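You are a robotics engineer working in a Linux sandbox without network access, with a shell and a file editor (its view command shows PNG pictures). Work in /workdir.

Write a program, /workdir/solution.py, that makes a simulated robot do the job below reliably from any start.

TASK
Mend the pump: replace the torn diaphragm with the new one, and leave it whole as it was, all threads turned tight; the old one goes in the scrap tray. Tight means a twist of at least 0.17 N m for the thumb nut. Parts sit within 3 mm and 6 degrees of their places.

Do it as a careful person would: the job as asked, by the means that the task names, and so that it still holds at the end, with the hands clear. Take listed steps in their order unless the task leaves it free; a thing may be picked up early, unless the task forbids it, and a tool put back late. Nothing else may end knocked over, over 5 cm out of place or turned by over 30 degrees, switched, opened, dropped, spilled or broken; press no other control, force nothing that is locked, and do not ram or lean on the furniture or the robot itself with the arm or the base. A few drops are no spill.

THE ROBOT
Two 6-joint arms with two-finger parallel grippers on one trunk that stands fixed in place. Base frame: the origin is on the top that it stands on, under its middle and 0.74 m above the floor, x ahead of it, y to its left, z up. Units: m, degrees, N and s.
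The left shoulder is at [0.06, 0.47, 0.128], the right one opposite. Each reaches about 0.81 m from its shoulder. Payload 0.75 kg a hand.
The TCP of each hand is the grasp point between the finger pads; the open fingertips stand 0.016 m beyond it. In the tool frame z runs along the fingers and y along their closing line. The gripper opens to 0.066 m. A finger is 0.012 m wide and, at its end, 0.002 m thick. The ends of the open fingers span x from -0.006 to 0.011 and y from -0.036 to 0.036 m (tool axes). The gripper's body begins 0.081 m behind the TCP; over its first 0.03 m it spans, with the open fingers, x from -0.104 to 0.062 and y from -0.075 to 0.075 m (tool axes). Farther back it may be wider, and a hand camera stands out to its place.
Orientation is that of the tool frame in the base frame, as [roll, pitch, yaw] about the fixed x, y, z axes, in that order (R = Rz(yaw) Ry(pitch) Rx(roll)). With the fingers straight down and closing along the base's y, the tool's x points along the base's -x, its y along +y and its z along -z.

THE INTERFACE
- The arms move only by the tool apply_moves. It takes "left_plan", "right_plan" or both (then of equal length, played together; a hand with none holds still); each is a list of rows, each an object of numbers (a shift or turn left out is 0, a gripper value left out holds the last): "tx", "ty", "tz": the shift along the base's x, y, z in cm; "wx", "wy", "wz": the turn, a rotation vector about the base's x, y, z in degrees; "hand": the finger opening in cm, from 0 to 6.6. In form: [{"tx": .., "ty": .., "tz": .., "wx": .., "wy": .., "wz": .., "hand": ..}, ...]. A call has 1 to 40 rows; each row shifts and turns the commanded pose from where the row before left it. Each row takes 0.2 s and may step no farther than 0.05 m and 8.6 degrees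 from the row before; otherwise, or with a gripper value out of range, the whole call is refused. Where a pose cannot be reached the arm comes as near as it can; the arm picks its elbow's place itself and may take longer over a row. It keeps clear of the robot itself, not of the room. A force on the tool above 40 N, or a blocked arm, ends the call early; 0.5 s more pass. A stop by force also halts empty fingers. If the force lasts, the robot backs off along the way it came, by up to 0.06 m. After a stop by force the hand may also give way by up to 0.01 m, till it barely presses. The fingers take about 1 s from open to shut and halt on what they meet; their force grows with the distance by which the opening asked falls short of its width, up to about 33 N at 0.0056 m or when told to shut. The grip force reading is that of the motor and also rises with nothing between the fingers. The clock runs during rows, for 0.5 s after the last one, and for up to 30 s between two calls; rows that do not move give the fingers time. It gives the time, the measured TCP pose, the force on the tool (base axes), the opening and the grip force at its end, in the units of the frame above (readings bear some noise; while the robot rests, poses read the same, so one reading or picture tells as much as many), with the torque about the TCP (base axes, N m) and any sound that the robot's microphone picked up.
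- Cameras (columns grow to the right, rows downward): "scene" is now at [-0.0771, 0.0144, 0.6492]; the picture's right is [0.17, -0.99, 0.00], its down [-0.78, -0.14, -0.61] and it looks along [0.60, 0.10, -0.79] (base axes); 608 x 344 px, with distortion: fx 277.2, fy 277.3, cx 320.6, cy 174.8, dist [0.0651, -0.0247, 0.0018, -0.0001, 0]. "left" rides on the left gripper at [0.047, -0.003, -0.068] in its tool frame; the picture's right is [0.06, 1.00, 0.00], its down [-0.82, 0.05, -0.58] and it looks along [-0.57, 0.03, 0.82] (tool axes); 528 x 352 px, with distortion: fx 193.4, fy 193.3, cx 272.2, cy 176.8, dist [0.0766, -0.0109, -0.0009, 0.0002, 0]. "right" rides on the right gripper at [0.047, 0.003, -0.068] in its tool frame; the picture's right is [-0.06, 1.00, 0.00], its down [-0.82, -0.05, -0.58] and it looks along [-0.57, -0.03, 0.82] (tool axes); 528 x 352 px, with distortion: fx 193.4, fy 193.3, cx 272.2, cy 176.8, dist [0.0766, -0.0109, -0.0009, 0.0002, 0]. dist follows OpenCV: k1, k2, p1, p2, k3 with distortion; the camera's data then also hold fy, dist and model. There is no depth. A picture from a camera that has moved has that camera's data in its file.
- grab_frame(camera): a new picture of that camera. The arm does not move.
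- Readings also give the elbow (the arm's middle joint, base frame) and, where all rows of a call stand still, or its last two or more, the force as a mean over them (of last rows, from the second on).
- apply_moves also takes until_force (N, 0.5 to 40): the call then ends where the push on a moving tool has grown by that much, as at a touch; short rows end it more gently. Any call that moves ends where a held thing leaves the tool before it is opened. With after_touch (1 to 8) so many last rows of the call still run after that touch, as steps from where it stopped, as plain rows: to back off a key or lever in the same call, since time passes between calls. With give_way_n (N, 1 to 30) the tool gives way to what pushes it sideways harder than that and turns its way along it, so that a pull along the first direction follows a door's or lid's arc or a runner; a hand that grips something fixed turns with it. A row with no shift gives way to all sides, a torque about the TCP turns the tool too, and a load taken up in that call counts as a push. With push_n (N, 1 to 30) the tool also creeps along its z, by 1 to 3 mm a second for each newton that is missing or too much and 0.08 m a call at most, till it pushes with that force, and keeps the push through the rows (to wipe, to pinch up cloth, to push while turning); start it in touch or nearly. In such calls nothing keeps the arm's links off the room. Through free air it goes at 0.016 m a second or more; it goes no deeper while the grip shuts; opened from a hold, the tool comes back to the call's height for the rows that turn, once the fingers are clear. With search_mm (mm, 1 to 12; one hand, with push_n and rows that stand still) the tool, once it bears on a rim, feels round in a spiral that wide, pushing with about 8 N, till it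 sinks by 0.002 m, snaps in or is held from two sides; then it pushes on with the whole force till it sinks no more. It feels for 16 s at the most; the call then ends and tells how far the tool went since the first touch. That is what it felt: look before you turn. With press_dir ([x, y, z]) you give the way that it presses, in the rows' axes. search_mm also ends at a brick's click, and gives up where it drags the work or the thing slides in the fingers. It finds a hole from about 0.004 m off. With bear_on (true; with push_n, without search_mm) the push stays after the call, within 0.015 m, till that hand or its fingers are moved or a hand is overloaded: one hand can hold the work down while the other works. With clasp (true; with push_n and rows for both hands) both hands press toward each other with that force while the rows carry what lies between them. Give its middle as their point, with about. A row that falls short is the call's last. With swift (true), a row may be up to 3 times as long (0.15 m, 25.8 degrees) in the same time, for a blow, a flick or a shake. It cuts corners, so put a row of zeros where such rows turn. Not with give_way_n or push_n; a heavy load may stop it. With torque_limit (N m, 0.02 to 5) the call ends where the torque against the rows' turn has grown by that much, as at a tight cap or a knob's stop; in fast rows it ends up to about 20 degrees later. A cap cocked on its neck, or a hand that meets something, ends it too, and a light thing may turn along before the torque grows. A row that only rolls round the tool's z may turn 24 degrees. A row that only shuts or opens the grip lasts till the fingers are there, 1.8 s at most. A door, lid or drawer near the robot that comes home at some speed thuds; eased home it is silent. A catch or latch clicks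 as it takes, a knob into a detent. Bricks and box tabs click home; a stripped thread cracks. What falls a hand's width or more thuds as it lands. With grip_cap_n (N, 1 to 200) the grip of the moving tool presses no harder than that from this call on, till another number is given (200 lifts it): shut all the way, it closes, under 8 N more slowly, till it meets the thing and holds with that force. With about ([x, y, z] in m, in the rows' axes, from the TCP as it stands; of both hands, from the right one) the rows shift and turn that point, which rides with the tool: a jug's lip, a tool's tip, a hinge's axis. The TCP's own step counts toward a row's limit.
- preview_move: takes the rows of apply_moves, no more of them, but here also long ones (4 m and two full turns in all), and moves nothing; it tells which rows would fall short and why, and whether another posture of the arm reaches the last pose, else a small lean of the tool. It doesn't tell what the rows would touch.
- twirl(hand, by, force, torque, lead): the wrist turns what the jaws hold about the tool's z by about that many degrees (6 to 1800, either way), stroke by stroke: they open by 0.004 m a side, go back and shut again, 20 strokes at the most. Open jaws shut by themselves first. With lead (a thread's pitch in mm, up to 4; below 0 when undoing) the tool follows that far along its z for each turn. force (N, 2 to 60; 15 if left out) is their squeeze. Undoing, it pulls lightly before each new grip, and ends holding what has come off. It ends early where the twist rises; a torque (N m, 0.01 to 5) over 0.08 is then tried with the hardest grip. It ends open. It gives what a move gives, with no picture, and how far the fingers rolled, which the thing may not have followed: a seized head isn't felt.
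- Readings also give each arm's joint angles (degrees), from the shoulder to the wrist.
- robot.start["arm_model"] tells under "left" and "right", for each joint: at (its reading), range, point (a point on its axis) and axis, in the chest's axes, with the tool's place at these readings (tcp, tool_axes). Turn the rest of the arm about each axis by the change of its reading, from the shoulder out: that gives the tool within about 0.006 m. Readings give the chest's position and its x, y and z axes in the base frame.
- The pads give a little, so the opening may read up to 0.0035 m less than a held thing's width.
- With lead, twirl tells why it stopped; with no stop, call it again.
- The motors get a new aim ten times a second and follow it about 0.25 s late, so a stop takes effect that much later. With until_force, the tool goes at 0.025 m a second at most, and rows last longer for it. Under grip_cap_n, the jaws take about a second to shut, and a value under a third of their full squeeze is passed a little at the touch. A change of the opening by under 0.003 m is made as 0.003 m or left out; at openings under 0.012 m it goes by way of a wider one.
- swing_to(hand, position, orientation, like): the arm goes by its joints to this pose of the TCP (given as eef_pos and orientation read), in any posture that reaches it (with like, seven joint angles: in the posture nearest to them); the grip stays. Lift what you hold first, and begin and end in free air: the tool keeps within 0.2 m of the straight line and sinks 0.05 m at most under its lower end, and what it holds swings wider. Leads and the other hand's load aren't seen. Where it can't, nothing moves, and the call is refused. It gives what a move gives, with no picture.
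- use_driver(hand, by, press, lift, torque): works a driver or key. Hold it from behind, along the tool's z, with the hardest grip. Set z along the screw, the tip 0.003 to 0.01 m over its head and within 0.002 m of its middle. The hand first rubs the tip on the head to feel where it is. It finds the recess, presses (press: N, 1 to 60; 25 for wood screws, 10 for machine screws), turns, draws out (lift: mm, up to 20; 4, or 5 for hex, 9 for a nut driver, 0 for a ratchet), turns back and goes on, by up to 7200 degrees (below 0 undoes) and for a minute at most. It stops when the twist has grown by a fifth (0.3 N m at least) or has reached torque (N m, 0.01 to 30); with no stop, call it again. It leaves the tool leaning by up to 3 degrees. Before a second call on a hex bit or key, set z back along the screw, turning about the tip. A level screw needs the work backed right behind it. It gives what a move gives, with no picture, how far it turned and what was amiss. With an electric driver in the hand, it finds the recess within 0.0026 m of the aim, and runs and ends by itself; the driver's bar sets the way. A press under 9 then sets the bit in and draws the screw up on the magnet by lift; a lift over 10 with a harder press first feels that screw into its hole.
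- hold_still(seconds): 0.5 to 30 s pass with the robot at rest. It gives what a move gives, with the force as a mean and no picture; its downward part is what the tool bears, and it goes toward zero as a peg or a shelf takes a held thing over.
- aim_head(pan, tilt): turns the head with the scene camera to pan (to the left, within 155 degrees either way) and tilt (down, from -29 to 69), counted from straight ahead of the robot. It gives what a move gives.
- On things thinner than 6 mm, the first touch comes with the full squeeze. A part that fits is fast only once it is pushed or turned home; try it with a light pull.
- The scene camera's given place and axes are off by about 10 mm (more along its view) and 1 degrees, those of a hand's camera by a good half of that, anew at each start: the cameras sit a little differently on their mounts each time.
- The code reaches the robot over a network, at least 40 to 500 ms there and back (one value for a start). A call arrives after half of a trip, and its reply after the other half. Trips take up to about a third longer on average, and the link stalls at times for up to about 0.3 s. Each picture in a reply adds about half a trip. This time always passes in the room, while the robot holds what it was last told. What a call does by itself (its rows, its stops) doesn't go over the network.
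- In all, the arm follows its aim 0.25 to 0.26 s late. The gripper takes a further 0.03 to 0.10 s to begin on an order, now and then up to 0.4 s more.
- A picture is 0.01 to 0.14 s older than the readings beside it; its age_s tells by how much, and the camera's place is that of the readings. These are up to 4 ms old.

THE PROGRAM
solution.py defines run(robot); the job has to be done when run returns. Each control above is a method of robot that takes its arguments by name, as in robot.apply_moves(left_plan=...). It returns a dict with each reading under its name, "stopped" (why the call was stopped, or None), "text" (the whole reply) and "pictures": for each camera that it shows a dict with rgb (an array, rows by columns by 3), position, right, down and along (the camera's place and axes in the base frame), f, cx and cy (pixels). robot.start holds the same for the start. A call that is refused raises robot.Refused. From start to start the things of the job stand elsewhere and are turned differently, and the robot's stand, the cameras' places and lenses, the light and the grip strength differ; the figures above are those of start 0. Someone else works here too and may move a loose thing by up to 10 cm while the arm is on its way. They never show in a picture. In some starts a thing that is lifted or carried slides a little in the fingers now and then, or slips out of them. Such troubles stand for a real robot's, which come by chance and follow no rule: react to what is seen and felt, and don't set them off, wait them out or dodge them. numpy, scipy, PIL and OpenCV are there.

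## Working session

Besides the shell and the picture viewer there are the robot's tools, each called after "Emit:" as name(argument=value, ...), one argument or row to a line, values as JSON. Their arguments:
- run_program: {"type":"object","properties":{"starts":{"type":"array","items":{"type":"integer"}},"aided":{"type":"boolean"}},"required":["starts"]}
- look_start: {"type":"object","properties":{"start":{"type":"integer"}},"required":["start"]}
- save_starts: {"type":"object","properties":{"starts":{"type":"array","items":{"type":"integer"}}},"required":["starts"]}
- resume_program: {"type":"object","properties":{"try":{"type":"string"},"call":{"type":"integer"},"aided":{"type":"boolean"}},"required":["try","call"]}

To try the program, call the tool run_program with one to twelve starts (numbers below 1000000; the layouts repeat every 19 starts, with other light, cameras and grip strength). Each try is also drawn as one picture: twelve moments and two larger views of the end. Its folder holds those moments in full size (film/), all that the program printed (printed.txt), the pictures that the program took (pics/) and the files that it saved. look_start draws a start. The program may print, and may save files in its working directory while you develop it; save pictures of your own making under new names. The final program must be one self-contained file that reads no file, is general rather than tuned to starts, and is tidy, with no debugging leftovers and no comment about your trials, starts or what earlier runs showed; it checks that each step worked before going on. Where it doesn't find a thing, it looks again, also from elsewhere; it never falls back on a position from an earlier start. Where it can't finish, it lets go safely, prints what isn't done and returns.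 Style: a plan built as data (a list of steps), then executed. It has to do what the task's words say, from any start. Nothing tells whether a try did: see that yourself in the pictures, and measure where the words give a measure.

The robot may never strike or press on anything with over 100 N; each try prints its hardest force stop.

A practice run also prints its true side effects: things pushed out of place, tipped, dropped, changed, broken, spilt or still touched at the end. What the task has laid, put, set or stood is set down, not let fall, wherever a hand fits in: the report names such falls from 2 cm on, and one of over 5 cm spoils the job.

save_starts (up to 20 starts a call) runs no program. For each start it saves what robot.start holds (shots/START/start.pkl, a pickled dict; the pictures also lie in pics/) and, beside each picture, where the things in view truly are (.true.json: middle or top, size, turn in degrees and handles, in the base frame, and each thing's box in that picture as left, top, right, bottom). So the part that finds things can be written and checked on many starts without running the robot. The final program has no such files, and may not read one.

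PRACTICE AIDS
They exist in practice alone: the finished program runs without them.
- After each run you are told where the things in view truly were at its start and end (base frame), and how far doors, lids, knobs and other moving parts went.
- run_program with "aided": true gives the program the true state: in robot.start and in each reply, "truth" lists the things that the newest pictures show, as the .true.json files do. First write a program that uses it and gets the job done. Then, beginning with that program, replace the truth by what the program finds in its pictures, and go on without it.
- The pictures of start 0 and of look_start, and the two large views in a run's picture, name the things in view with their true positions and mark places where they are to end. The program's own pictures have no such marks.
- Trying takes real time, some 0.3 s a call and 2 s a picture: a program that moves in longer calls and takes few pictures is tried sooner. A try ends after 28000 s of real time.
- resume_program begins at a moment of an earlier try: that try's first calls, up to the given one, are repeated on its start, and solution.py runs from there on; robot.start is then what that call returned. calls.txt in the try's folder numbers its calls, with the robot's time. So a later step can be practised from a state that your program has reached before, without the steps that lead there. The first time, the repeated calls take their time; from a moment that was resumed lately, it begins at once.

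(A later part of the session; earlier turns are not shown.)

```bash
cd /workdir; sed -n 331,640p src/g_job.py; cat src/h_plan.py dev/tail.py dev/rec.py
```

```text
        thing = arm.load
        thing.seat = None
        arm.move(shifted(arm.pose, UP * (STUD_TIP + 0.018 - (arm.pose @ arm.grip)[2, 3])), 0.004, free=False)
        self.see_grip(arm, self.look(arm))

    def fetch(self, thing, arm):
        """Get a thing squarely into this arm's fingers, by way of the bench if it needs both arms."""
        for _ in range(5):
            if thing.seat is not None:
                self.take_off(thing)
            elif not self.holder(thing):
                self.take_up(thing, arm)
            if arm.load is thing and lean_of(fingers_down((0, 0, 0), 0) @ arm.grip) < 9:
                return
            self.lay_down(thing, arm)
        raise Setback(f"the {thing.name} could not be brought into the {arm.side} hand")

    def parking(self, arm, thing, taker):
        """A clear pose on the bench that this arm can lay a thing at and the taker can take it from."""
        places, room = self.free[:, :2], self.free[:, 2]
        for other in (self.tray, self.pump, *(t.pose for t in self.things)):
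            if other is not None:
                room = np.minimum(room, np.linalg.norm(places - other[:2, 3], axis=1) - 0.045)
        reach = {a: np.linalg.norm(places - a.chain.shoulder[:2], axis=1) for a in self.arms}
        cost = np.linalg.norm(places - arm.pose[:2, 3], axis=1) * 0.5 + 4 * np.maximum(0.11 - room, 0)
        cost += 3 * np.maximum(np.maximum(reach[arm], reach[taker]) - 0.47, 0) + np.maximum(0.1 - places[:, 0], 0)
        cost += 0.15 * ramp(reach[self.other(arm)], 0.66, 0.56) * (taker is arm)
        usable = (room > 0.045) & (np.maximum(reach[arm], reach[taker]) < 0.575) & (reach[arm] > 0.24)
        blocks = self.blocks()
        for index in sorted(np.flatnonzero(usable), key=cost.__getitem__)[:400:2]:
            poses = [upright((*places[index], 0), yaw) for yaw in range(0, 360, 30)]
            pose = self.choose(arm, [(p @ inv(arm.grip), 0, p) for p in poses], blocks, least=0.012)
            holds = [] if pose is None else [pose @ grasp(thing.kind, yaw) for yaw in thing.kind.grasps]
            if self.choose(taker, [(hold, 0, True) for hold in holds], blocks, least=0.012):
                return pose
        raise Setback(f"there is no clear place for the {thing.name}")

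    def set_down(self, arm, pose):
        """Lower the load from just above a pose till it bears, let go, and see that it stands there."""
        thing = arm.load
        arm.move(shifted(pose, UP * 0.012) @ inv(arm.grip))
        height = arm.lower(shifted(pose, UP * -0.012) @ inv(arm.grip)) - 0.012
        if abs(height) > 0.009:
            arm.move(shifted(arm.pose, UP * 0.04))
            raise Setback(f"the {thing.name} did not come to rest as expected")
        thing.pose = upright((arm.pose @ arm.grip)[:3, 3], yaw_of(arm.pose @ arm.grip))
        self.let_go(arm, 0.05)
        arm.calibration.expect("loose", thing.pose, 0.001, 0.005)
        if not self.track(arm, thing, self.look(arm)):
            raise Setback(f"the {thing.name} does not lie as it was laid")

    def lay_down(self, thing, taker):
        arm = self.holder(thing)
        pose = self.parking(arm, thing, taker)
        self.travel(arm, shifted(pose, UP * 0.045) @ inv(arm.grip))
        view = self.look(arm)
        self.see_grip(arm, view)
        self.mask_load(arm, view)
        green, shown = top_view([view], "green", level_grid(pose[:2, 3], 8, 0.004, 0.003))
        if np.mean((green < 0.2) & (shown > 0)) > 0.08:
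            self.free[:, 2] = np.minimum(self.free[:, 2], np.linalg.norm(self.free[:, :2] - pose[:2, 3], axis=1) - 0.03)
            raise Setback("something lies at the chosen place")
        self.set_down(arm, pose)

    def mask_load(self, arm, view):
        for shape, pose in arm.covers():
            for centre, half, rounding in shape.solids():
                corners = view.project(carry(pose, shell(centre - half - rounding - 0.002, centre + half + rounding + 0.002)))
                cv2.fillConvexPoly(view.mask, cv2.convexHull(corners.astype(np.int32)), 1)

    def lay_aside(self, thing):
        if thing.seat is not None:
            self.undo(thing) if thing.kind is NUT else self.take_off(thing)
        if self.holder(thing):
            self.lay_down(thing, self.fitter)

    def scrap(self, thing):
        """Lay a thing in the middle of the tray."""
        reach = {arm: span(frame(arm.chain.shoulder), self.tray) for arm in self.arms}
        arm = self.fitter if reach[self.fitter] < 0.54 else min(self.arms, key=reach.get)
        self.fetch(thing, arm)
        for height in (0.11, 0.05):
            poses = [self.tray @ upright((x, 0, TRAY_FLOOR), yaw) for x in (0, -0.015, 0.015) for yaw in range(0, 360, 90)]
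            options = [(p @ inv(arm.grip), span(p, self.tray) * 0.5, p) for p in poses]
            if (pose := self.choose(arm, options, self.blocks(but=[TRAY]))) is None:
                raise Setback("the tray is out of reach")
            hovers = [shifted(pose, UP * h) @ inv(arm.grip) for h in (height, 0.08, 0.05) if h <= height]
            self.travel(arm, next((h for h in hovers if self.room(arm, [h], self.blocks()) > 0.008), hovers[-1]))
            view = self.look(arm)
            self.see_grip(arm, view)
            self.mask_load(arm, view)
            score, seen = search([view], TRAY_CUES, self.tray[:2, 3], 0.13, 0.002, range(0, 180, 3), count=1)[0]
            if score < 0.25:
                self.find_tray()
                raise Setback("the tray is not where it was")
            moved, self.tray = span(seen, self.tray), seen
        if moved > 0.015:
            raise Setback("the tray has been moved")
        self.set_down(arm, pose)

    # ---- fitting

    def fit(self, thing, seat):
        """Put a part over the studs and carry it down to its seat."""
        arm, kind = self.fitter, thing.kind
        self.fetch(thing, arm)
        places = [upright(seat, yaw) for yaw in kind.same]
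        options = [(self.pump @ place @ inv(arm.grip), 0, place) for place in places]
        if (place := self.choose(arm, options, self.blocks(pump=False), arm.gap)) is None:
            self.lay_down(thing, arm)
            raise Setback(f"there is no room to fit the {thing.name} as it is held")

        def tool(height, aside=(0, 0)):
            return self.pump @ shifted(place, (*aside, height - seat[2])) @ inv(arm.grip)

        self.travel(arm, tool(STUD_TIP + 0.02))
        for aside in PROBES:
            for _ in range(3):
                view = self.look(arm)
                slid = self.see_grip(arm, view)
                self.see_pump(arm, view, 0.7)
                near = np.linalg.norm(apart(tool(STUD_TIP + 0.004, aside), arm.pose)[:3]) < 0.003
                if not near:
                    arm.move(tool(STUD_TIP + 0.004, aside), 0.005)
                arm.settle(tool(STUD_TIP + 0.004, aside))
                if near and slid < 0.0008:
                    break
            if arm.lower(tool(STUD_TIP - 0.006, aside)) < 0.0035:
                break
            arm.move(tool(STUD_TIP + 0.004, aside), 0.004, free=False)
        else:
            raise Setback(f"the {thing.name} does not go over the studs")
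        arm.lower(tool(seat[2] - 0.004, aside))
        self.see_grip(arm, self.look(arm))
        if (inv(self.pump) @ arm.pose @ arm.grip)[2, 3] > seat[2] + 0.003:
            self.draw_off(arm)
            raise Setback(f"the {thing.name} does not go down to its seat")
        thing.seat = seat
        self.let_go(arm, STUD_TIP + 0.04 - arm.pose[2, 3])
        self.check_seat(thing)

    def check_seat(self, thing):
        """See that a part sits on its seat; if it does not, treat it as loose."""
        arm, kind = self.fitter, thing.kind
        view = self.look(arm)
        self.see_pump(arm, view)
        seated = inv(view.place) @ self.pump @ frame(thing.seat)
        errors = [0.0007, 0.0007, 0.003, 0.03, 0.03, 0.002 if kind is NUT else 0.03]
        fit = measure(view, kind.shape, seated, np.diag(np.square(errors)))
        miss = untwist(inv(seated) @ fit.pose)
        if fit.quality < 0.45 or np.abs(miss[:3]).max() > 0.003:
            raise Setback(f"the {thing.name} does not show on its seat")

    # ---- the nuts

    def on_nut(self, nut, roll, offset=0.0):
        """The tool's pose round a nut at a roll of the wrist, with the nut this far along the pads."""
        place = carry(self.pump, np.r_[nut.seat[:2], NUT_GRASP_HEIGHT])
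        yaw = self.fitter.chain.bearing(place) + roll - yaw_of(self.pump)
        return frame(place, self.pump[:3, :3]) @ fingers_down((0, 0, 0), yaw) @ frame((-offset, 0, 0))

    def stroke_ends(self, nut):
        """The widest range of rolls over which the hand on a nut keeps clear."""
        arm, blocks = self.fitter, self.blocks(pump=False)
        runs = [list(rolls) for clear, rolls in groupby(
            range(-140, 141, 10), lambda roll: self.room(arm, [self.on_nut(nut, roll)], blocks, 0.035) > 0.004) if clear]
        widest = max(runs, key=len, default=[])
        if len(widest) < 8:
            raise Setback(f"there is no room to turn the {nut.name}")
        return widest[0], widest[-1]

    def reach_nut(self, nut, roll, offset=0.0):
        arm = self.fitter
        if span(arm.pose, self.on_nut(nut, roll)) > 0.008 or arm.pose[2, 3] > NUT_GRASP_HEIGHT + 0.01:
            self.travel(arm, shifted(self.on_nut(nut, roll, offset), UP * 0.03))
            arm.fingers(NUT.opening)
            self.see_pump(arm)
            self.descend(arm, self.on_nut(nut, roll, offset), nut.seat[2] + NUT.top)
        else:
            arm.roll(roll, 0.034)
        arm.settle(self.on_nut(nut, arm.rolled, offset))

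    def grip_nut(self, nut, force):
        self.fitter.fingers(0, force)
        if abs(self.fitter.gap - NUT.width) > 0.004:
            self.fitter.fingers(NUT.opening)
            raise Setback(f"the fingers missed the {nut.name}")

    def undo(self, nut):
        """Break a nut loose, spin it up the stud and lift it off."""
        arm = self.fitter
        low, high = self.stroke_ends(nut)
        for _ in range(3):
            self.reach_nut(nut, (low + high) / 2 - 20, 0.003)
            self.grip_nut(nut, FULL_FORCE)
            for _ in range(4):
                arm.roll(arm.rolled + 10)
            loose = abs(arm.twist) < 0.12
            arm.fingers(0.034)
            if loose:
                break
        else:
            raise Setback(f"the {nut.name} does not come loose")
        needed = THREAD_TURNS * (1 - (nut.seat[2] - NUT_SEATS[0][2]) / THREAD_LENGTH) + 0.6
        for stroke in range(1, int(2.5 * THREAD_TURNS * 360 / (high - low))):
            self.reach_nut(nut, low)
            self.grip_nut(nut, CARRY_FORCE)
            arm.roll(high)
            turns = (high - low) / 360
            nut.seat = np.r_[nut.seat[:2], min(nut.seat[2] + turns / THREAD_TURNS * THREAD_LENGTH,
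                                               NUT_SEATS[0][2] + THREAD_LENGTH)]
            if stroke * turns > needed and self.comes_off(nut):
                return
            arm.fingers(0.034)
        raise Setback(f"the {nut.name} does not come off")

    def comes_off(self, nut):
        """Try a light pull on a nut, and go on lifting if it follows."""
        arm, start = self.fitter, self.fitter.pose
        grip = inv(start) @ self.pump @ frame(nut.seat)
        arm.move(shifted(start, UP * 0.005), 0.002, free=False)
        if arm.pose[2, 3] - start[2, 3] < 0.0025:
            return False
        arm.load, arm.grip = nut, grip
        self.draw_off(arm)
        return True

    def put_nut_on(self, nut):
        if nut.seat is None:
            taken = [other.seat[:2] for other in self.nuts if other.seat is not None]
            seat = next(s for s in NUT_SEATS if not any(np.allclose(s[:2], t) for t in taken))
            self.fit(nut, seat + UP * THREAD_LENGTH)

    def run_down(self, nut):
        """Spin a nut down till it bears on the head."""
        arm = self.fitter
        low, high = self.stroke_ends(nut)
        for _ in range(int(2.5 * THREAD_TURNS * 360 / (high - low))):
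            self.reach_nut(nut, high)
            self.grip_nut(nut, SPIN_FORCE)
            free = arm.roll(low, torque_limit=0.07)
            arm.fingers(0.034)
            if not free:
                nut.seat = np.r_[nut.seat[:2], NUT_SEATS[0][2]]
                return
        raise Setback(f"the {nut.name} does not run down")

    def tighten(self, nut):
        """Turn a nut in small steps till the twist, less the wrist's own friction, is well past tight."""
        arm, best = self.fitter, 0
        low, high = self.stroke_ends(nut)
        for _ in range(6):
            self.reach_nut(nut, (low + high) / 2 + 30, 0.003)
            arm.roll(arm.rolled - 8)
            idle, begun = arm.twist, arm.rolled
            self.grip_nut(nut, FULL_FORCE)
            twist_now = 0
            while twist_now < AIMED_TWIST and begun - arm.rolled < 35 and twist_now > best - 0.06 - 9 * (twist_now == 0):
                arm.roll(np.degrees(arm.command[5]) * arm.chain.anticlockwise - np.clip((AIMED_TWIST - twist_now) * 40, 1.5, 5))
                twist_now = arm.twist - idle
                best = max(best, twist_now)
            arm.fingers(0.034)
            if best > AIMED_TWIST:
                break
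        arm.fingers(NUT.opening)
        arm.move(shifted(arm.pose, UP * 0.035))
        if best < TIGHT:
            raise Setback(f"the {nut.name} does not get tight")
        self.check_seat(nut)

    # ---- when something goes wrong

    def recover(self, setback):
        """Bring the records up to date and the hands out of contact."""
        for arm in self.arms:
            if arm.load and isinstance(setback, Lost):
                arm.load.pose, arm.load = upright((*arm.pose[:2, 3], 0)), None
            if arm not in self.resting and not arm.load:
                arm.fingers(DIAPHRAGM.opening if arm.gap > 0.045 or arm.pose[2, 3] > 0.175 else NUT.opening)
                arm.move(shifted(arm.pose, UP * 0.03))

    def give_up(self):
        for action in [lambda t=t: self.holder(t) and self.lay_down(t, self.holder(t)) for t in self.things] + [
                lambda arm=arm: self.rest(arm) for arm in self.arms]:
            try:
                action()
            except (Setback, self.robot.Refused) as trouble:
                print("while letting go:", trouble)


# ---------------------------------------------------------------- the plan

Step = namedtuple("Step", "words action arguments")
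ATTEMPTS = 6


def make_plan(job):
    first, second = job.nuts
    return [
        Step("find the leaflet, to keep clear of it", job.find_leaflet, ()),
        Step("find the pump, the tray and the new diaphragm", job.survey, ()),
        Step("measure the pump", job.measure_pump, ()),
        Step("take the first nut off", job.lay_aside, (first,)),
        Step("take the second nut off", job.lay_aside, (second,)),
        Step("take the head off", job.lay_aside, (job.head,)),
        Step("put the torn diaphragm in the scrap tray", job.scrap, (job.torn,)),
        Step("fit the new diaphragm", job.fit, (job.new, DIAPHRAGM_SEAT)),
        Step("put the head back", job.fit, (job.head, HEAD_SEAT)),
        Step("put the first nut on", job.put_nut_on, (first,)),
        Step("run the first nut down", job.run_down, (first,)),
        Step("put the second nut on", job.put_nut_on, (second,)),
        Step("run the second nut down", job.run_down, (second,)),
        Step("tighten the first nut", job.tighten, (first,)),
        Step("tighten the second nut", job.tighten, (second,)),
        Step("take the hands clear", job.rest_both, ()),
    ]


def carry_out(job, step):
    """Do a step, going at it again after each setback. True if it worked."""
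    setback = None
    for _ in range(ATTEMPTS):
        try:
            if setback:
                job.recover(setback)
            step.action(*step.arguments)
            return True
        except (Setback, job.robot.Refused) as trouble:
            print(f"{step.words}: {trouble}")
            setback = trouble
    return False


def run(robot):
    job = Job(robot)
    plan = make_plan(job)
    for index, step in enumerate(plan):
        if not carry_out(job, step):
            job.give_up()
            print("Not done:", "; ".join(left.words for left in plan[index:]))
            return
    print("The pump is mended.")

# ---- development only
import pickle as _pickle, time as _time, functools as _ft, os as _os
np.set_printoptions(precision=1, suppress=True, linewidth=220)
_T={}; _LOG=[]; _OUT=[]; _FITS=[]
_MM=np.r_[[1e3]*3,[57.3]*3]
def _say(*a): _OUT.append('%4d '%len(_LOG)+' '.join(str(x) for x in a))
class _Rec:
    def __init__(s,robot): s._r=robot; s.start=robot.start; s.Refused=robot.Refused
    def __getattr__(s,name):
        def call(**kw):
            t=_time.time()
            try: r=getattr(s._r,name)(**kw); _T[name]=_T.get(name,0)+_time.time()-t
            except s.Refused as e:
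                _LOG.append((name,kw,str(e))); raise
            _LOG.append((name,kw,r))
            if r.get('stopped'): _say('   STOPPED',name,r['stopped'])
            extra=[l for l in r['text'].split('\n') if 'sound' in l.lower() or 'heard' in l.lower()]
            if extra: _say('   SOUND',extra)
            return r
        return call
def _wrap(cls,name,after=None,before=None):
    f=getattr(cls,name) if cls else globals()[name]
    @_ft.wraps(f)
    def g(*a,**k):
        if before: before(*a,**k)
        r=f(*a,**k)
        if after: after(r,*a,**k)
        return r
    setattr(cls,name,g) if cls else globals().__setitem__(name,g)
def _nm(x): return getattr(x,'name',None) or getattr(x,'side',None) or ''
def _p(P): return 'None' if P is None else '%s y%.1f l%.1f'%(P[:3,3]*1e3,yaw_of(P),lean_of(P))
def _F(arm):
    r=_LOG[-1][2]; return 'F%s'%np.array(r[arm.side+'_force'])
def _truth(name):
    for n,k,r in _LOG[::-1]:
        if n=='grab_frame': return [(t['centre'],t['yaw'],t['tilt']) for t in r.get('truth') or [] if t['name']==name]
for _n in 'take_up take_off fetch lay_down scrap fit undo run_down tighten seek sight measure_pump survey recover set_down check_seat close_on'.split():
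    _wrap(Job,_n,before=lambda s,*a,_n=_n,**k:_say('>',_n,*[_nm(x) for x in a if _nm(x)]))
def _m(r,view,shape,guess,spread,*a,**k):
    _say('      fit#%d q%.2f'%(len(_FITS),r.quality),untwist(inv(guess)@r.pose)*_MM); _FITS.append((view,shape,r,a[0] if a else ()))
_wrap(None,'measure',_m)
_wrap(None,'search',lambda r,*a,**k:_say('      search',*['%.2f %s'%(s,_p(P)) for s,P in r[:2]]))
_wrap(None,'best_route',lambda r,arm,*a:_say('    route',arm.side,r and [(arm.chain.pose(q)[:3,3]*1e3).round() for q in r]))
_wrap(Arm,'settle',lambda r,a,P,*x:_say('    settle',apart(a.pose,P)*_MM))
_wrap(Arm,'lower',lambda r,a,P:_say('    lower',apart(a.pose,P)*_MM,_F(a)))
_wrap(Arm,'roll',lambda r,a,*x,**k:_say('    roll %.0f'%a.rolled,'Mz',a.twist,'gap',a.gap,r) if len(x)<2 else None)
_wrap(Job,'see_grip',lambda r,s,a,v:_say('    grip',untwist(a.grip@frame(axes=np.diag([-1.,1,-1])))*_MM,'gap',a.gap,'world',_p(a.pose@a.grip)))
_wrap(Job,'track',lambda r,s,a,t,v,*x:_say('    track',t.name,_p(t.pose),r and t.kind.mark and [round(float(t.kind.mark(v,r.pose@upright((0,0,0),k))),2) for k in t.kind.alike]))
_wrap(Job,'measure_pump',lambda r,s:_say('    pump',_p(s.pump),np.degrees(s.fitter.calibration.state[:6]),s.fitter.calibration.state[6:12]*_MM))
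_run=run
def run(robot):
    t=_time.time()
    try: _run(_Rec(robot))
    finally:
        if not _os.environ.get('REPLAY'):
            open('trace.txt','w').write('\n'.join(_OUT)+'\n'); _pickle.dump((robot.start,_LOG),open('rec.pkl','wb'))
        print('calls',len(_LOG),'real %.0f s'%(_time.time()-t),{k:round(v) for k,v in _T.items()},'cpu %.0f'%_time.process_time())
import pickle,sys,numpy as np
from scipy.spatial.transform import Rotation as Rot
np.set_printoptions(precision=1,suppress=True,linewidth=220)
def load(run): return pickle.load(open(f'/workdir/runs/{run}/rec.pkl','rb'))
if __name__=='__main__':
    st,L=load(sys.argv[1]); a,b=int(sys.argv[2]),int(sys.argv[3]); side='left'
    for i,(n,k,r) in enumerate(L):
        side='left' if 'left_plan' in k or k.get('hand')=='left' or k.get('camera')=='left' else 'right' if 'right_plan' in k or k.get('hand')=='right' or k.get('camera')=='right' else side
        if a<=i+1<=b:
            rows=k.get(side+'_plan'); s=''
            if rows: s='%2d rows %s %s'%(len(rows),np.array([sum(x.get(c,0) for x in rows)*m for c,m in (('tx',10),('ty',10),('tz',10),('wz',1))]),rows[-1].get('hand',''))
            if n=='grab_frame': print(i+1,'picture',k); continue
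            if isinstance(r,str): print(i+1,n,s,'REFUSED',r); continue
            print(i+1,n[:5],side[0],s,{x:y for x,y in k.items() if x in('grip_cap_n','torque_limit','until_force')} or '','t%.0f'%r['time_s'],np.array(r[side+'_eef_pos'])*1e3,'F',np.array(r[side+'_force']),'Mz',r[side+'_torque'][2],'gap',r[side+'_finger_gap'],r[side+'_gripper_force'],(r['stopped'] or '')[:60])
```

```bash
cd /workdir; wc runs/028_start0/trace.txt; ls runs/028_start0; cut -c1-200 runs/028_start0/trace.txt | head -230
```

```text
  406  3803 22344 runs/028_start0/trace.txt
calls.txt
film
film.png
pics
printed.txt
rec.pkl
solution.py
trace.txt
  10       search 0.69 [-230.   60.    0.] y52.0 l0.0
  10 > survey
  10     route left [array([300., 470., 335.])]
  12     route right [array([ 300., -470.,  335.])]
  20       search 0.94 [164. 105.   0.] y40.0 l0.0 0.41 [-52. 132.   0.] y30.0 l0.0
  20       search 0.92 [158.  81.   0.] y40.0 l0.0 0.31 [71. 15.  0.] y100.0 l0.0
  20       search 0.89 [167.  93.   0.] y50.0 l0.0 0.42 [-76. 156.   0.] y30.0 l0.0
  20       search 0.60 [410. 170.   0.] y78.0 l0.0 0.18 [395.  70.   0.] y90.0 l0.0
  20       search 0.64 [405. 145.   0.] y72.0 l0.0 0.18 [385.  45.   0.] y78.0 l0.0
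  20       search 0.60 [415. 155.   0.] y78.0 l0.0 0.17 [450. 255.   0.] y66.0 l0.0
  20       search 1.00 [247.5 -65.    0. ] y70.0 l0.0 0.49 [167.5 165.    0. ] y70.0 l0.0
  20       search 1.00 [245.  -92.5   0. ] y70.0 l0.0 0.57 [230.  102.5   0. ] y80.0 l0.0
  20       search 0.99 [252.5 -80.    0. ] y70.0 l0.0 0.47 [195.  152.5   0. ] y30.0 l0.0
  20 > measure_pump
  20     route left [array([156., 134., 250.])]
  22       fit#0 q0.97 [-1.1  0.4  1.2  0.6 -0.4 -0.1]
  23       search 0.91 [152. 105.   0.] y48.0 l0.0
  23       fit#1 q0.84 [ 1.5  2.7 -4.4  1.8 -0.6 -2.5]
  23       fit#2 q0.84 [ 1.5  2.7 -4.4  1.8 -0.6 -2.5]
  23     route left [array([132., 111., 217.])]
  25       fit#3 q0.82 [ 1.7  0.4  0.4  0.  -0.2 -0.1]
  25     route left [array([147.,  83., 197.])]
  27       fit#4 q0.86 [ 0.5  0.7  0.5  0.2 -0.1 -0. ]
  27     route left [array([148.,  83., 210.]), array([182., 130., 210.]), array([182., 130., 197.])]
  31       fit#5 q0.86 [ 0.  -0.4  0.3 -0.   0.  -0. ]
  31     route left [array([173.,  93., 197.])]
  33       fit#6 q0.84 [ 0.2  0.   0.4 -0.   0.1  0. ]
  33     route left [array([172.,  93., 210.]), array([142., 150., 210.]), array([142., 150., 192.])]
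  37       fit#7 q0.80 [-0.2 -0.1  0.5  0.   0.   0. ]
  37     pump [158.2  96.5  -0.1] y45.2 l0.1 [ 0.  -0.2 -0.2 -0.5 -1.5 -0.2] [-0.8  0.6 -1.7  0.6  0.3  0.4]
  37 > undo first nut
  37     route left [array([155.,  73., 187.])]
  41       fit#8 q0.87 [ 0.3  0.3 -0.  -0.   0.  -0. ]
  42     settle [ 0.4  0.3  0.1  0.2 -0.2 -0.2]
  47     lower [ 0.2  0.1  0.4 -0.  -0.2  0.1] F[-0.4 -0.8  2.3]
  47     settle [ 0.2  0.1  0.4 -0.  -0.2  0.1]
  47     settle [ 0.2  0.1  0.4 -0.  -0.2 -0.5]
  50     roll -10 Mz -0.08 gap 0.022 True
  51     roll -1 Mz -0.08 gap 0.022 True
  52     roll 9 Mz -0.05 gap 0.022 True
  53     roll 18 Mz -0.07 gap 0.022 True
  57     settle [-0.1 -0.3 -0.1 -0.1  0.1 -0.1]
  60     roll 139 Mz -0.07 gap 0.0228 True
  69     settle [-0.8 -0.4  1.8 -0.  -0.1 -0.2]
  72     roll 139 Mz -0.03 gap 0.022 True
  77     settle [-0.   0.   1.2  0.2  0.1 -0.3]
  80     roll 139 Mz -0.04 gap 0.0228 True
  84     settle [-0.1 -0.4  0.8 -0.1  0.1  0.1]
  87     roll 139 Mz -0.04 gap 0.0232 True
  91     settle [-0.1 -0.1  0.8 -0.   0.1 -0.2]
  94     roll 139 Mz -0.03 gap 0.0228 True
 102     settle [ 0.1  0.3 -0.   0.3  0.1 -0. ]
 105     roll 139 Mz 0.01 gap 0.0224 True
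 110     settle [-0.2 -0.   1.3  0.1  0.2  0.1]
 113     roll 139 Mz 0.0 gap 0.0232 True
 117     settle [ 0.1  0.4  0.6  0.3  0.1 -0. ]
 120     roll 139 Mz 0.0 gap 0.0232 True
 125     settle [ 0.   0.1 -0.4  0.4  0.2  0. ]
 128     roll 139 Mz 0.01 gap 0.0224 True
 131       fit#9 q0.72 [ 0.5  0.5  0.2  0.1 -0.3 -0. ]
 131     grip [-0.6  0.2 16.7  0.3 -0.1 17.3] gap 0.0224 world [158.   70.5 166.3] y45.9 l0.3
 131 > lay_down first nut left
 131     route left [array([155.,  75., 210.]), array([204., 285., 210.]), array([204., 285.,  60.])]
 134    STOPPED apply_moves stopped in row 9 (left hand): the held thing left the tool; the commanded pose is now the measured one
 134 > recover
 138 > undo second nut
 138     route left [array([203., 284., 210.]), array([155., 125., 210.]), array([155., 125., 187.])]
 144       fit#10 q0.80 [-0.2 -0.   0.1  0.   0.1  0. ]
 145     settle [ 0.5  0.4 -1.1  0.3 -0.  -0.1]
 149     lower [-0.1  0.4  1.1  0.1  0.   0.2] F[-0.2 -0.9  0.6]
 149     settle [-0.1  0.4  1.1  0.1  0.   0.2]
 150     settle [ 0.2 -0.1 -0.9  0.1  0.   0.1]
 153     roll -10 Mz -0.14 gap 0.022 True
 154     roll -0 Mz -0.07 gap 0.022 True
 155     roll 9 Mz -0.06 gap 0.022 True
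 156     roll 19 Mz -0.04 gap 0.022 True
 165     settle [-0.2  0.1 -1.6 -0.   0.2  0. ]
 168     roll 140 Mz 0.0 gap 0.0224 True
 173     settle [-0.5  0.2 -0.1 -0.1 -0.1 -0. ]
 176     roll 140 Mz -0.04 gap 0.0228 True
 181     settle [ 0.3  0.1 -0.6 -0.  -0.1  0.1]
 184     roll 140 Mz -0.04 gap 0.0232 True
 187     settle [-0.1 -0.   0.6 -0.1 -0.  -0.3]
 190     roll 140 Mz -0.04 gap 0.0228 True
 195     settle [ 0.1  0.1 -0.  -0.1  0.1 -0.1]
 198     roll 139 Mz -0.02 gap 0.022 True
 201     settle [-0.2  0.1  0.8 -0.1 -0.1 -0.4]
 204     roll 139 Mz -0.01 gap 0.0228 True
 212     settle [ 0.3 -0.1 -1.1  0.1 -0.1 -0.1]
 215     roll 139 Mz -0.03 gap 0.0232 True
 218     settle [-0.1 -0.3 -0.1  0.  -0.  -0.3]
 221     roll 139 Mz 0.0 gap 0.0224 True
 224     settle [ 0.3 -0.   0.5 -0.  -0.1 -0.3]
 227     roll 139 Mz 0.02 gap 0.0228 True
 230       fit#11 q0.49 [-0.4 -0.4 -0.   0.1 -0.1  0. ]
 230       fit#12 q0.63 [-2.  -1.2 -7.5  1.  -2.8  0. ]
 230 > recover
 230 > lay_down second nut left
 230     route left [array([155., 127., 210.]), array([343., 351., 210.]), array([343., 351.,  60.])]
 234       fit#13 q0.51 [-0.5 -0.3 -0.1  0.  -0.   0. ]
 234       fit#14 q0.75 [-1.8 -1.2 -7.9  1.1 -2.9  0. ]
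 234     grip [ 2.2 -0.2 25.5 -0.7 -3.  19.7] gap 0.0224 world [346.  351.7  36.6] y-30.1 l2.8
 234 > set_down left
 237     lower [-0.5 -0.3 19.5 -0.2  0.1 -0.1] F[-2.1  0.6 11.3]
 241       fit#15 q0.52 [-0.9 -0.2 -0.6  0.  -0.  -0. ]
 241     track second nut [349.5 349.6   7.5] y-30.1 l0.0 None
 241 > recover
 244 > take_off head
 244     route left [array([348., 350., 210.]), array([154., 100., 210.]), array([154., 100., 186.])]
 250       fit#16 q0.86 [-0.1  0.   0.3 -0.   0.  -0. ]
 251     settle [-0.4  0.3 -0.  -0.1  0.   0. ]
 261     lower [-0.2  0.   0.2  0.1  0.   0. ] F[-0.2 -1.4  1.9]
 261     settle [-0.2  0.   0.2  0.1  0.   0. ]
 262       fit#17 q0.79 [ 0.4 -0.2  0.9  0.  -0.   0. ]
 262 > close_on left head
 266       fit#18 q0.96 [-0.6 -0.1  0.9 -0.1 -0.1  0.1]
 266     grip [  2.2   0.1  26.    0.4   0.4 180. ] gap 0.0536 world [158.3  96.2 166.4] y45.2 l0.5
 266 > lay_down head left
 266     route left [array([153., 100., 210.]), array([ 86., 217., 210.]), array([ 86., 217.,  69.])]
 270       fit#19 q0.98 [ 0.   0.   0.1 -0.   0.1 -0.1]
 270     grip [   2.3    0.1   25.9   -0.3   -0.4 -179.9] gap 0.0536 world [ 90.7 210.7  42.2] y0.7 l0.5
 270 > set_down left
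 275     lower [ 0.3 -0.6 12.5  0.  -0.  -0.1] F[ 1.4  3.6 18.4]
 279       fit#20 q1.00 [-0.6  0.3  0.1 -0.  -0.2 -0.2]
 279     track head [ 89.6 209.7   0.5] y-0.4 l0.0 [5.49, 4.63]
 279 > scrap torn diaphragm
 279 > fetch torn diaphragm left
 279 > take_off torn diaphragm
 279     route left [array([ 86., 215., 210.]), array([154., 100., 210.]), array([154., 100., 186.])]
 285       fit#21 q0.86 [-0.2  0.2  0.1  0.  -0.   0. ]
 286     settle [ 0.2 -0.3  0.5 -0.   0.1 -0.1]
 302     lower [ 0.2 -0.1 -0.6 -0.1 -0.1  0.3] F[-0.2 -0.6  2. ]
 302     settle [ 0.2 -0.1 -0.6 -0.1 -0.1  0.3]
 303       fit#22 q0.65 [ 0.1 -0.   0.9  0.  -0.   0. ]
 303 > close_on left torn diaphragm
 307       fit#23 q0.81 [-0.   0.   0.5  0.1  0.2  0.1]
 307     grip [   2.    -0.    17.     0.4    0.3 -179.8] gap 0.0536 world [158.7  94.8 163.7] y45.3 l0.2
 307     route left [array([154., 100., 210.]), array([398., 147., 210.]), array([398., 147., 128.])]
 311       fit#24 q0.79 [ 0.  -0.   0.  -0.1 -0.1  0. ]
 311     grip [   2.    -0.    17.     0.3    0.2 -179.8] gap 0.0536 world [406.2 145.  114.9] y72.2 l0.3
 311       search 0.39 [403. 135.   0.] y75.0 l0.0
 311     route left [array([396., 137.,  68.])]
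 313       fit#25 q0.79 [ 0.1 -0.   0.1 -0.  -0.1 -0. ]
 313     grip [   2.    -0.    16.9    0.1    0.2 -179.8] gap 0.0536 world [402.2 135.1  53.8] y74.6 l0.4
 313       search 0.39 [397. 119.   0.] y75.0 l0.0
 313 > recover
 313 > scrap torn diaphragm
 313 > fetch torn diaphragm left
 313     route left [array([391., 121., 128.])]
 315       fit#26 q0.83 [-0.  0. -0. -0.  0.  0.]
 315     grip [   2.    -0.    17.     0.2    0.1 -179.8] gap 0.0536 world [396.9 119.6 110.2] y75.2 l0.4
 315       search 0.37 [397. 111.   0.] y78.0 l0.0
 315     route left [array([390., 113.,  68.])]
 317       fit#27 q0.82 [0. 0. 0. 0. 0. 0.]
 317     grip [   2.    -0.    17.     0.2    0.2 -179.8] gap 0.0536 world [397.1 110.3  56.5] y77.8 l0.3
 317       search 0.38 [397.  93.   0.] y81.0 l0.0
 317 > recover
 317 > scrap torn diaphragm
 317 > fetch torn diaphragm left
 317     route left [array([391.,  95., 128.])]
 319       fit#28 q0.82 [ 0. -0. -0. -0.  0.  0.]
 319     grip [   2.    -0.    17.     0.2    0.2 -179.8] gap 0.0536 world [397.6  93.2 112.9] y81.3 l0.2
 319       search 0.37 [395.  83.   0.] y84.0 l0.0
 319     route left [array([389.,  86.,  68.])]
 321       fit#29 q0.81 [ 0.  -0.   0.   0.  -0.1 -0. ]
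 321     grip [   2.    -0.    17.     0.1    0.2 -179.8] gap 0.0536 world [395.1  83.4  54.8] y83.6 l0.3
 321       search 0.33 [393.  67.   0.] y84.0 l0.0
 321 > recover
 321 > scrap torn diaphragm
 321 > fetch torn diaphragm left
 321     route left [array([387.,  69., 128.])]
 323       fit#30 q0.81 [-0.  0. -0. -0.  0.  0.]
 323     grip [   2.    -0.    17.     0.2    0.1 -179.8] gap 0.0536 world [393.   66.7 113.3] y84.4 l0.1
 323       search 0.35 [407. 161.   0.] y78.0 l0.0
 323     route left [array([400., 163.,  68.])]
 325       fit#31 q0.82 [ 0.   0.   0.2  0.1  0.2 -0. ]
 325     grip [   2.    -0.1   16.8    0.5    0.3 -179.8] gap 0.0536 world [407.3 161.2  53.9] y78.1 l0.3
 325       search 0.47 [407. 159.   0.] y75.0 l0.0
 325 > set_down left
 331     lower [ 0.5 -0.3 13.9 -0.2 -0.2  0.2] F[-1.3  0.7 17. ]
 335       fit#32 q0.91 [-0.4  0.5 -0.3 -0.  -0.   0. ]
 335     track torn diaphragm [407.  160.4   5.8] y78.2 l0.0 [2.63, 0.03]
 335 > fit new diaphragm
 335 > fetch new diaphragm left
 335 > take_up new diaphragm left
 335 > sight right new diaphragm
 335     route left [array([295., 468., 333.])]
 336     route right [array([ 240., -101.,  110.])]
 338       fit#33 q1.00 [-0.1  2.2 -1.1 -0.  -0.  -0. ]
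 339       search 1.01 [236. -79.   0.] y70.0 l0.0 0.17 [192.5 -80.5   0. ] y0.0 l0.0
 339       fit#34 q1.00 [ 0.3  0.6  0.1  0.5  0.1 -0.7]
 339     track new diaphragm [236.9 -78.6   0. ] y159.4 l0.0 [0.05, 0.73]
 339     route right [array([237., -77.,  64.])]
 343       fit#35 q0.99 [-0.7  0.4 -0.   0.3 -0.   0. ]
 343     track new diaphragm [236.7 -80.5   0.4] y160.3 l0.1 [0.07, 1.01]
 346     settle [-0.3  0.4 -1.6  0.1 -0.1  0.2]
 350     lower [-0.8  0.2  0.2  0.1 -0.1  0. ] F[0.8 0.8 0.4]
 350     settle [-0.8  0.2  0.2  0.1 -0.1  0. ]
 351       fit#36 q0.86 [ 0.4 -0.8  0.   0.4  0.3 -0.1]
 351     track new diaphragm [239.5 -79.8  -0.1] y161.1 l0.1 [0.08, 0.82]
 351 > close_on right new diaphragm
 355       fit#37 q0.83 [ 0.   0.1 -0.1  0.1  0.  -0.3]
 355     grip [  1.5   0.   19.   -0.6   0.1 -89.7] gap 0.0536 world [237.5 -79.8  39.2] y160.8 l0.4
 355 > lay_down new diaphragm left
 355     route right [array([235., -78.,  90.]), array([156., -49.,  90.]), array([156., -49.,  64.])]
 356    STOPPED apply_moves stopped in row 4 (right hand): the held thing left the tool; the commanded pose is now the measured one
 356 > recover
 360 > fit new diaphragm
 360 > fetch new diaphragm left
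 360 > take_up new diaphragm left
 360 > sight right new diaphragm
 360     route right [array([228., -86., 110.])]
 362       search 1.01 [236.3 -81.    0. ] y70.0 l0.0 0.29 [140.3  18.    0. ] y0.0 l0.0
 362       fit#38 q0.99 [-0.3 -0.2 -0.1  0.   0.1 -0.3]
 362     track new diaphragm [236.4 -81.3  -0.1] y159.7 l0.0 [0.07, 1.07]
 362     route right [array([234., -79.,  64.])]
 366       fit#39 q0.98 [-0.  -0.3 -0.1  0.   0.1 -0.1]
 366     track new diaphragm [236.7 -81.5  -0.1] y159.7 l0.1 [0.06, 0.74]
 368     settle [ 0.3  0.4  0.1 -0.   0.   0. ]
 372     lower [-0.3 -0.4  0.5 -0.3  0.2  0. ] F[-0.3  1.6  1.1]
 372     settle [-0.3 -0.4  0.5 -0.3  0.2  0. ]
 373       fit#40 q0.87 [ 0.2 -0.6 -0.1  0.1  0.1 -0. ]
 373     track new diaphragm [237.6 -81.6  -0.3] y160.1 l0.1 [0.08, 0.84]
 373 > close_on right new diaphragm
 377       fit#41 q0.83 [-0.  -0.2  0.   0.1 -0.  -0.2]
 377     grip [  0.9  -0.   19.5   0.2  -0.2 -89.9] gap 0.0536 world [236.6 -81.2  38.3] y160.0 l0.2
 377 > lay_down new diaphragm left
 377     route right [array([233., -79.,  90.]), array([156., -49.,  90.]), array([156., -49.,  65.])]
 381       fit#42 q0.83 [-0.  0.  0.  0. -0.  0.]
 381     grip [  0.9  -0.   19.5   0.2  -0.2 -89.9] gap 0.0536 world [160.8 -51.2  44.9] y-149.9 l0.2
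```

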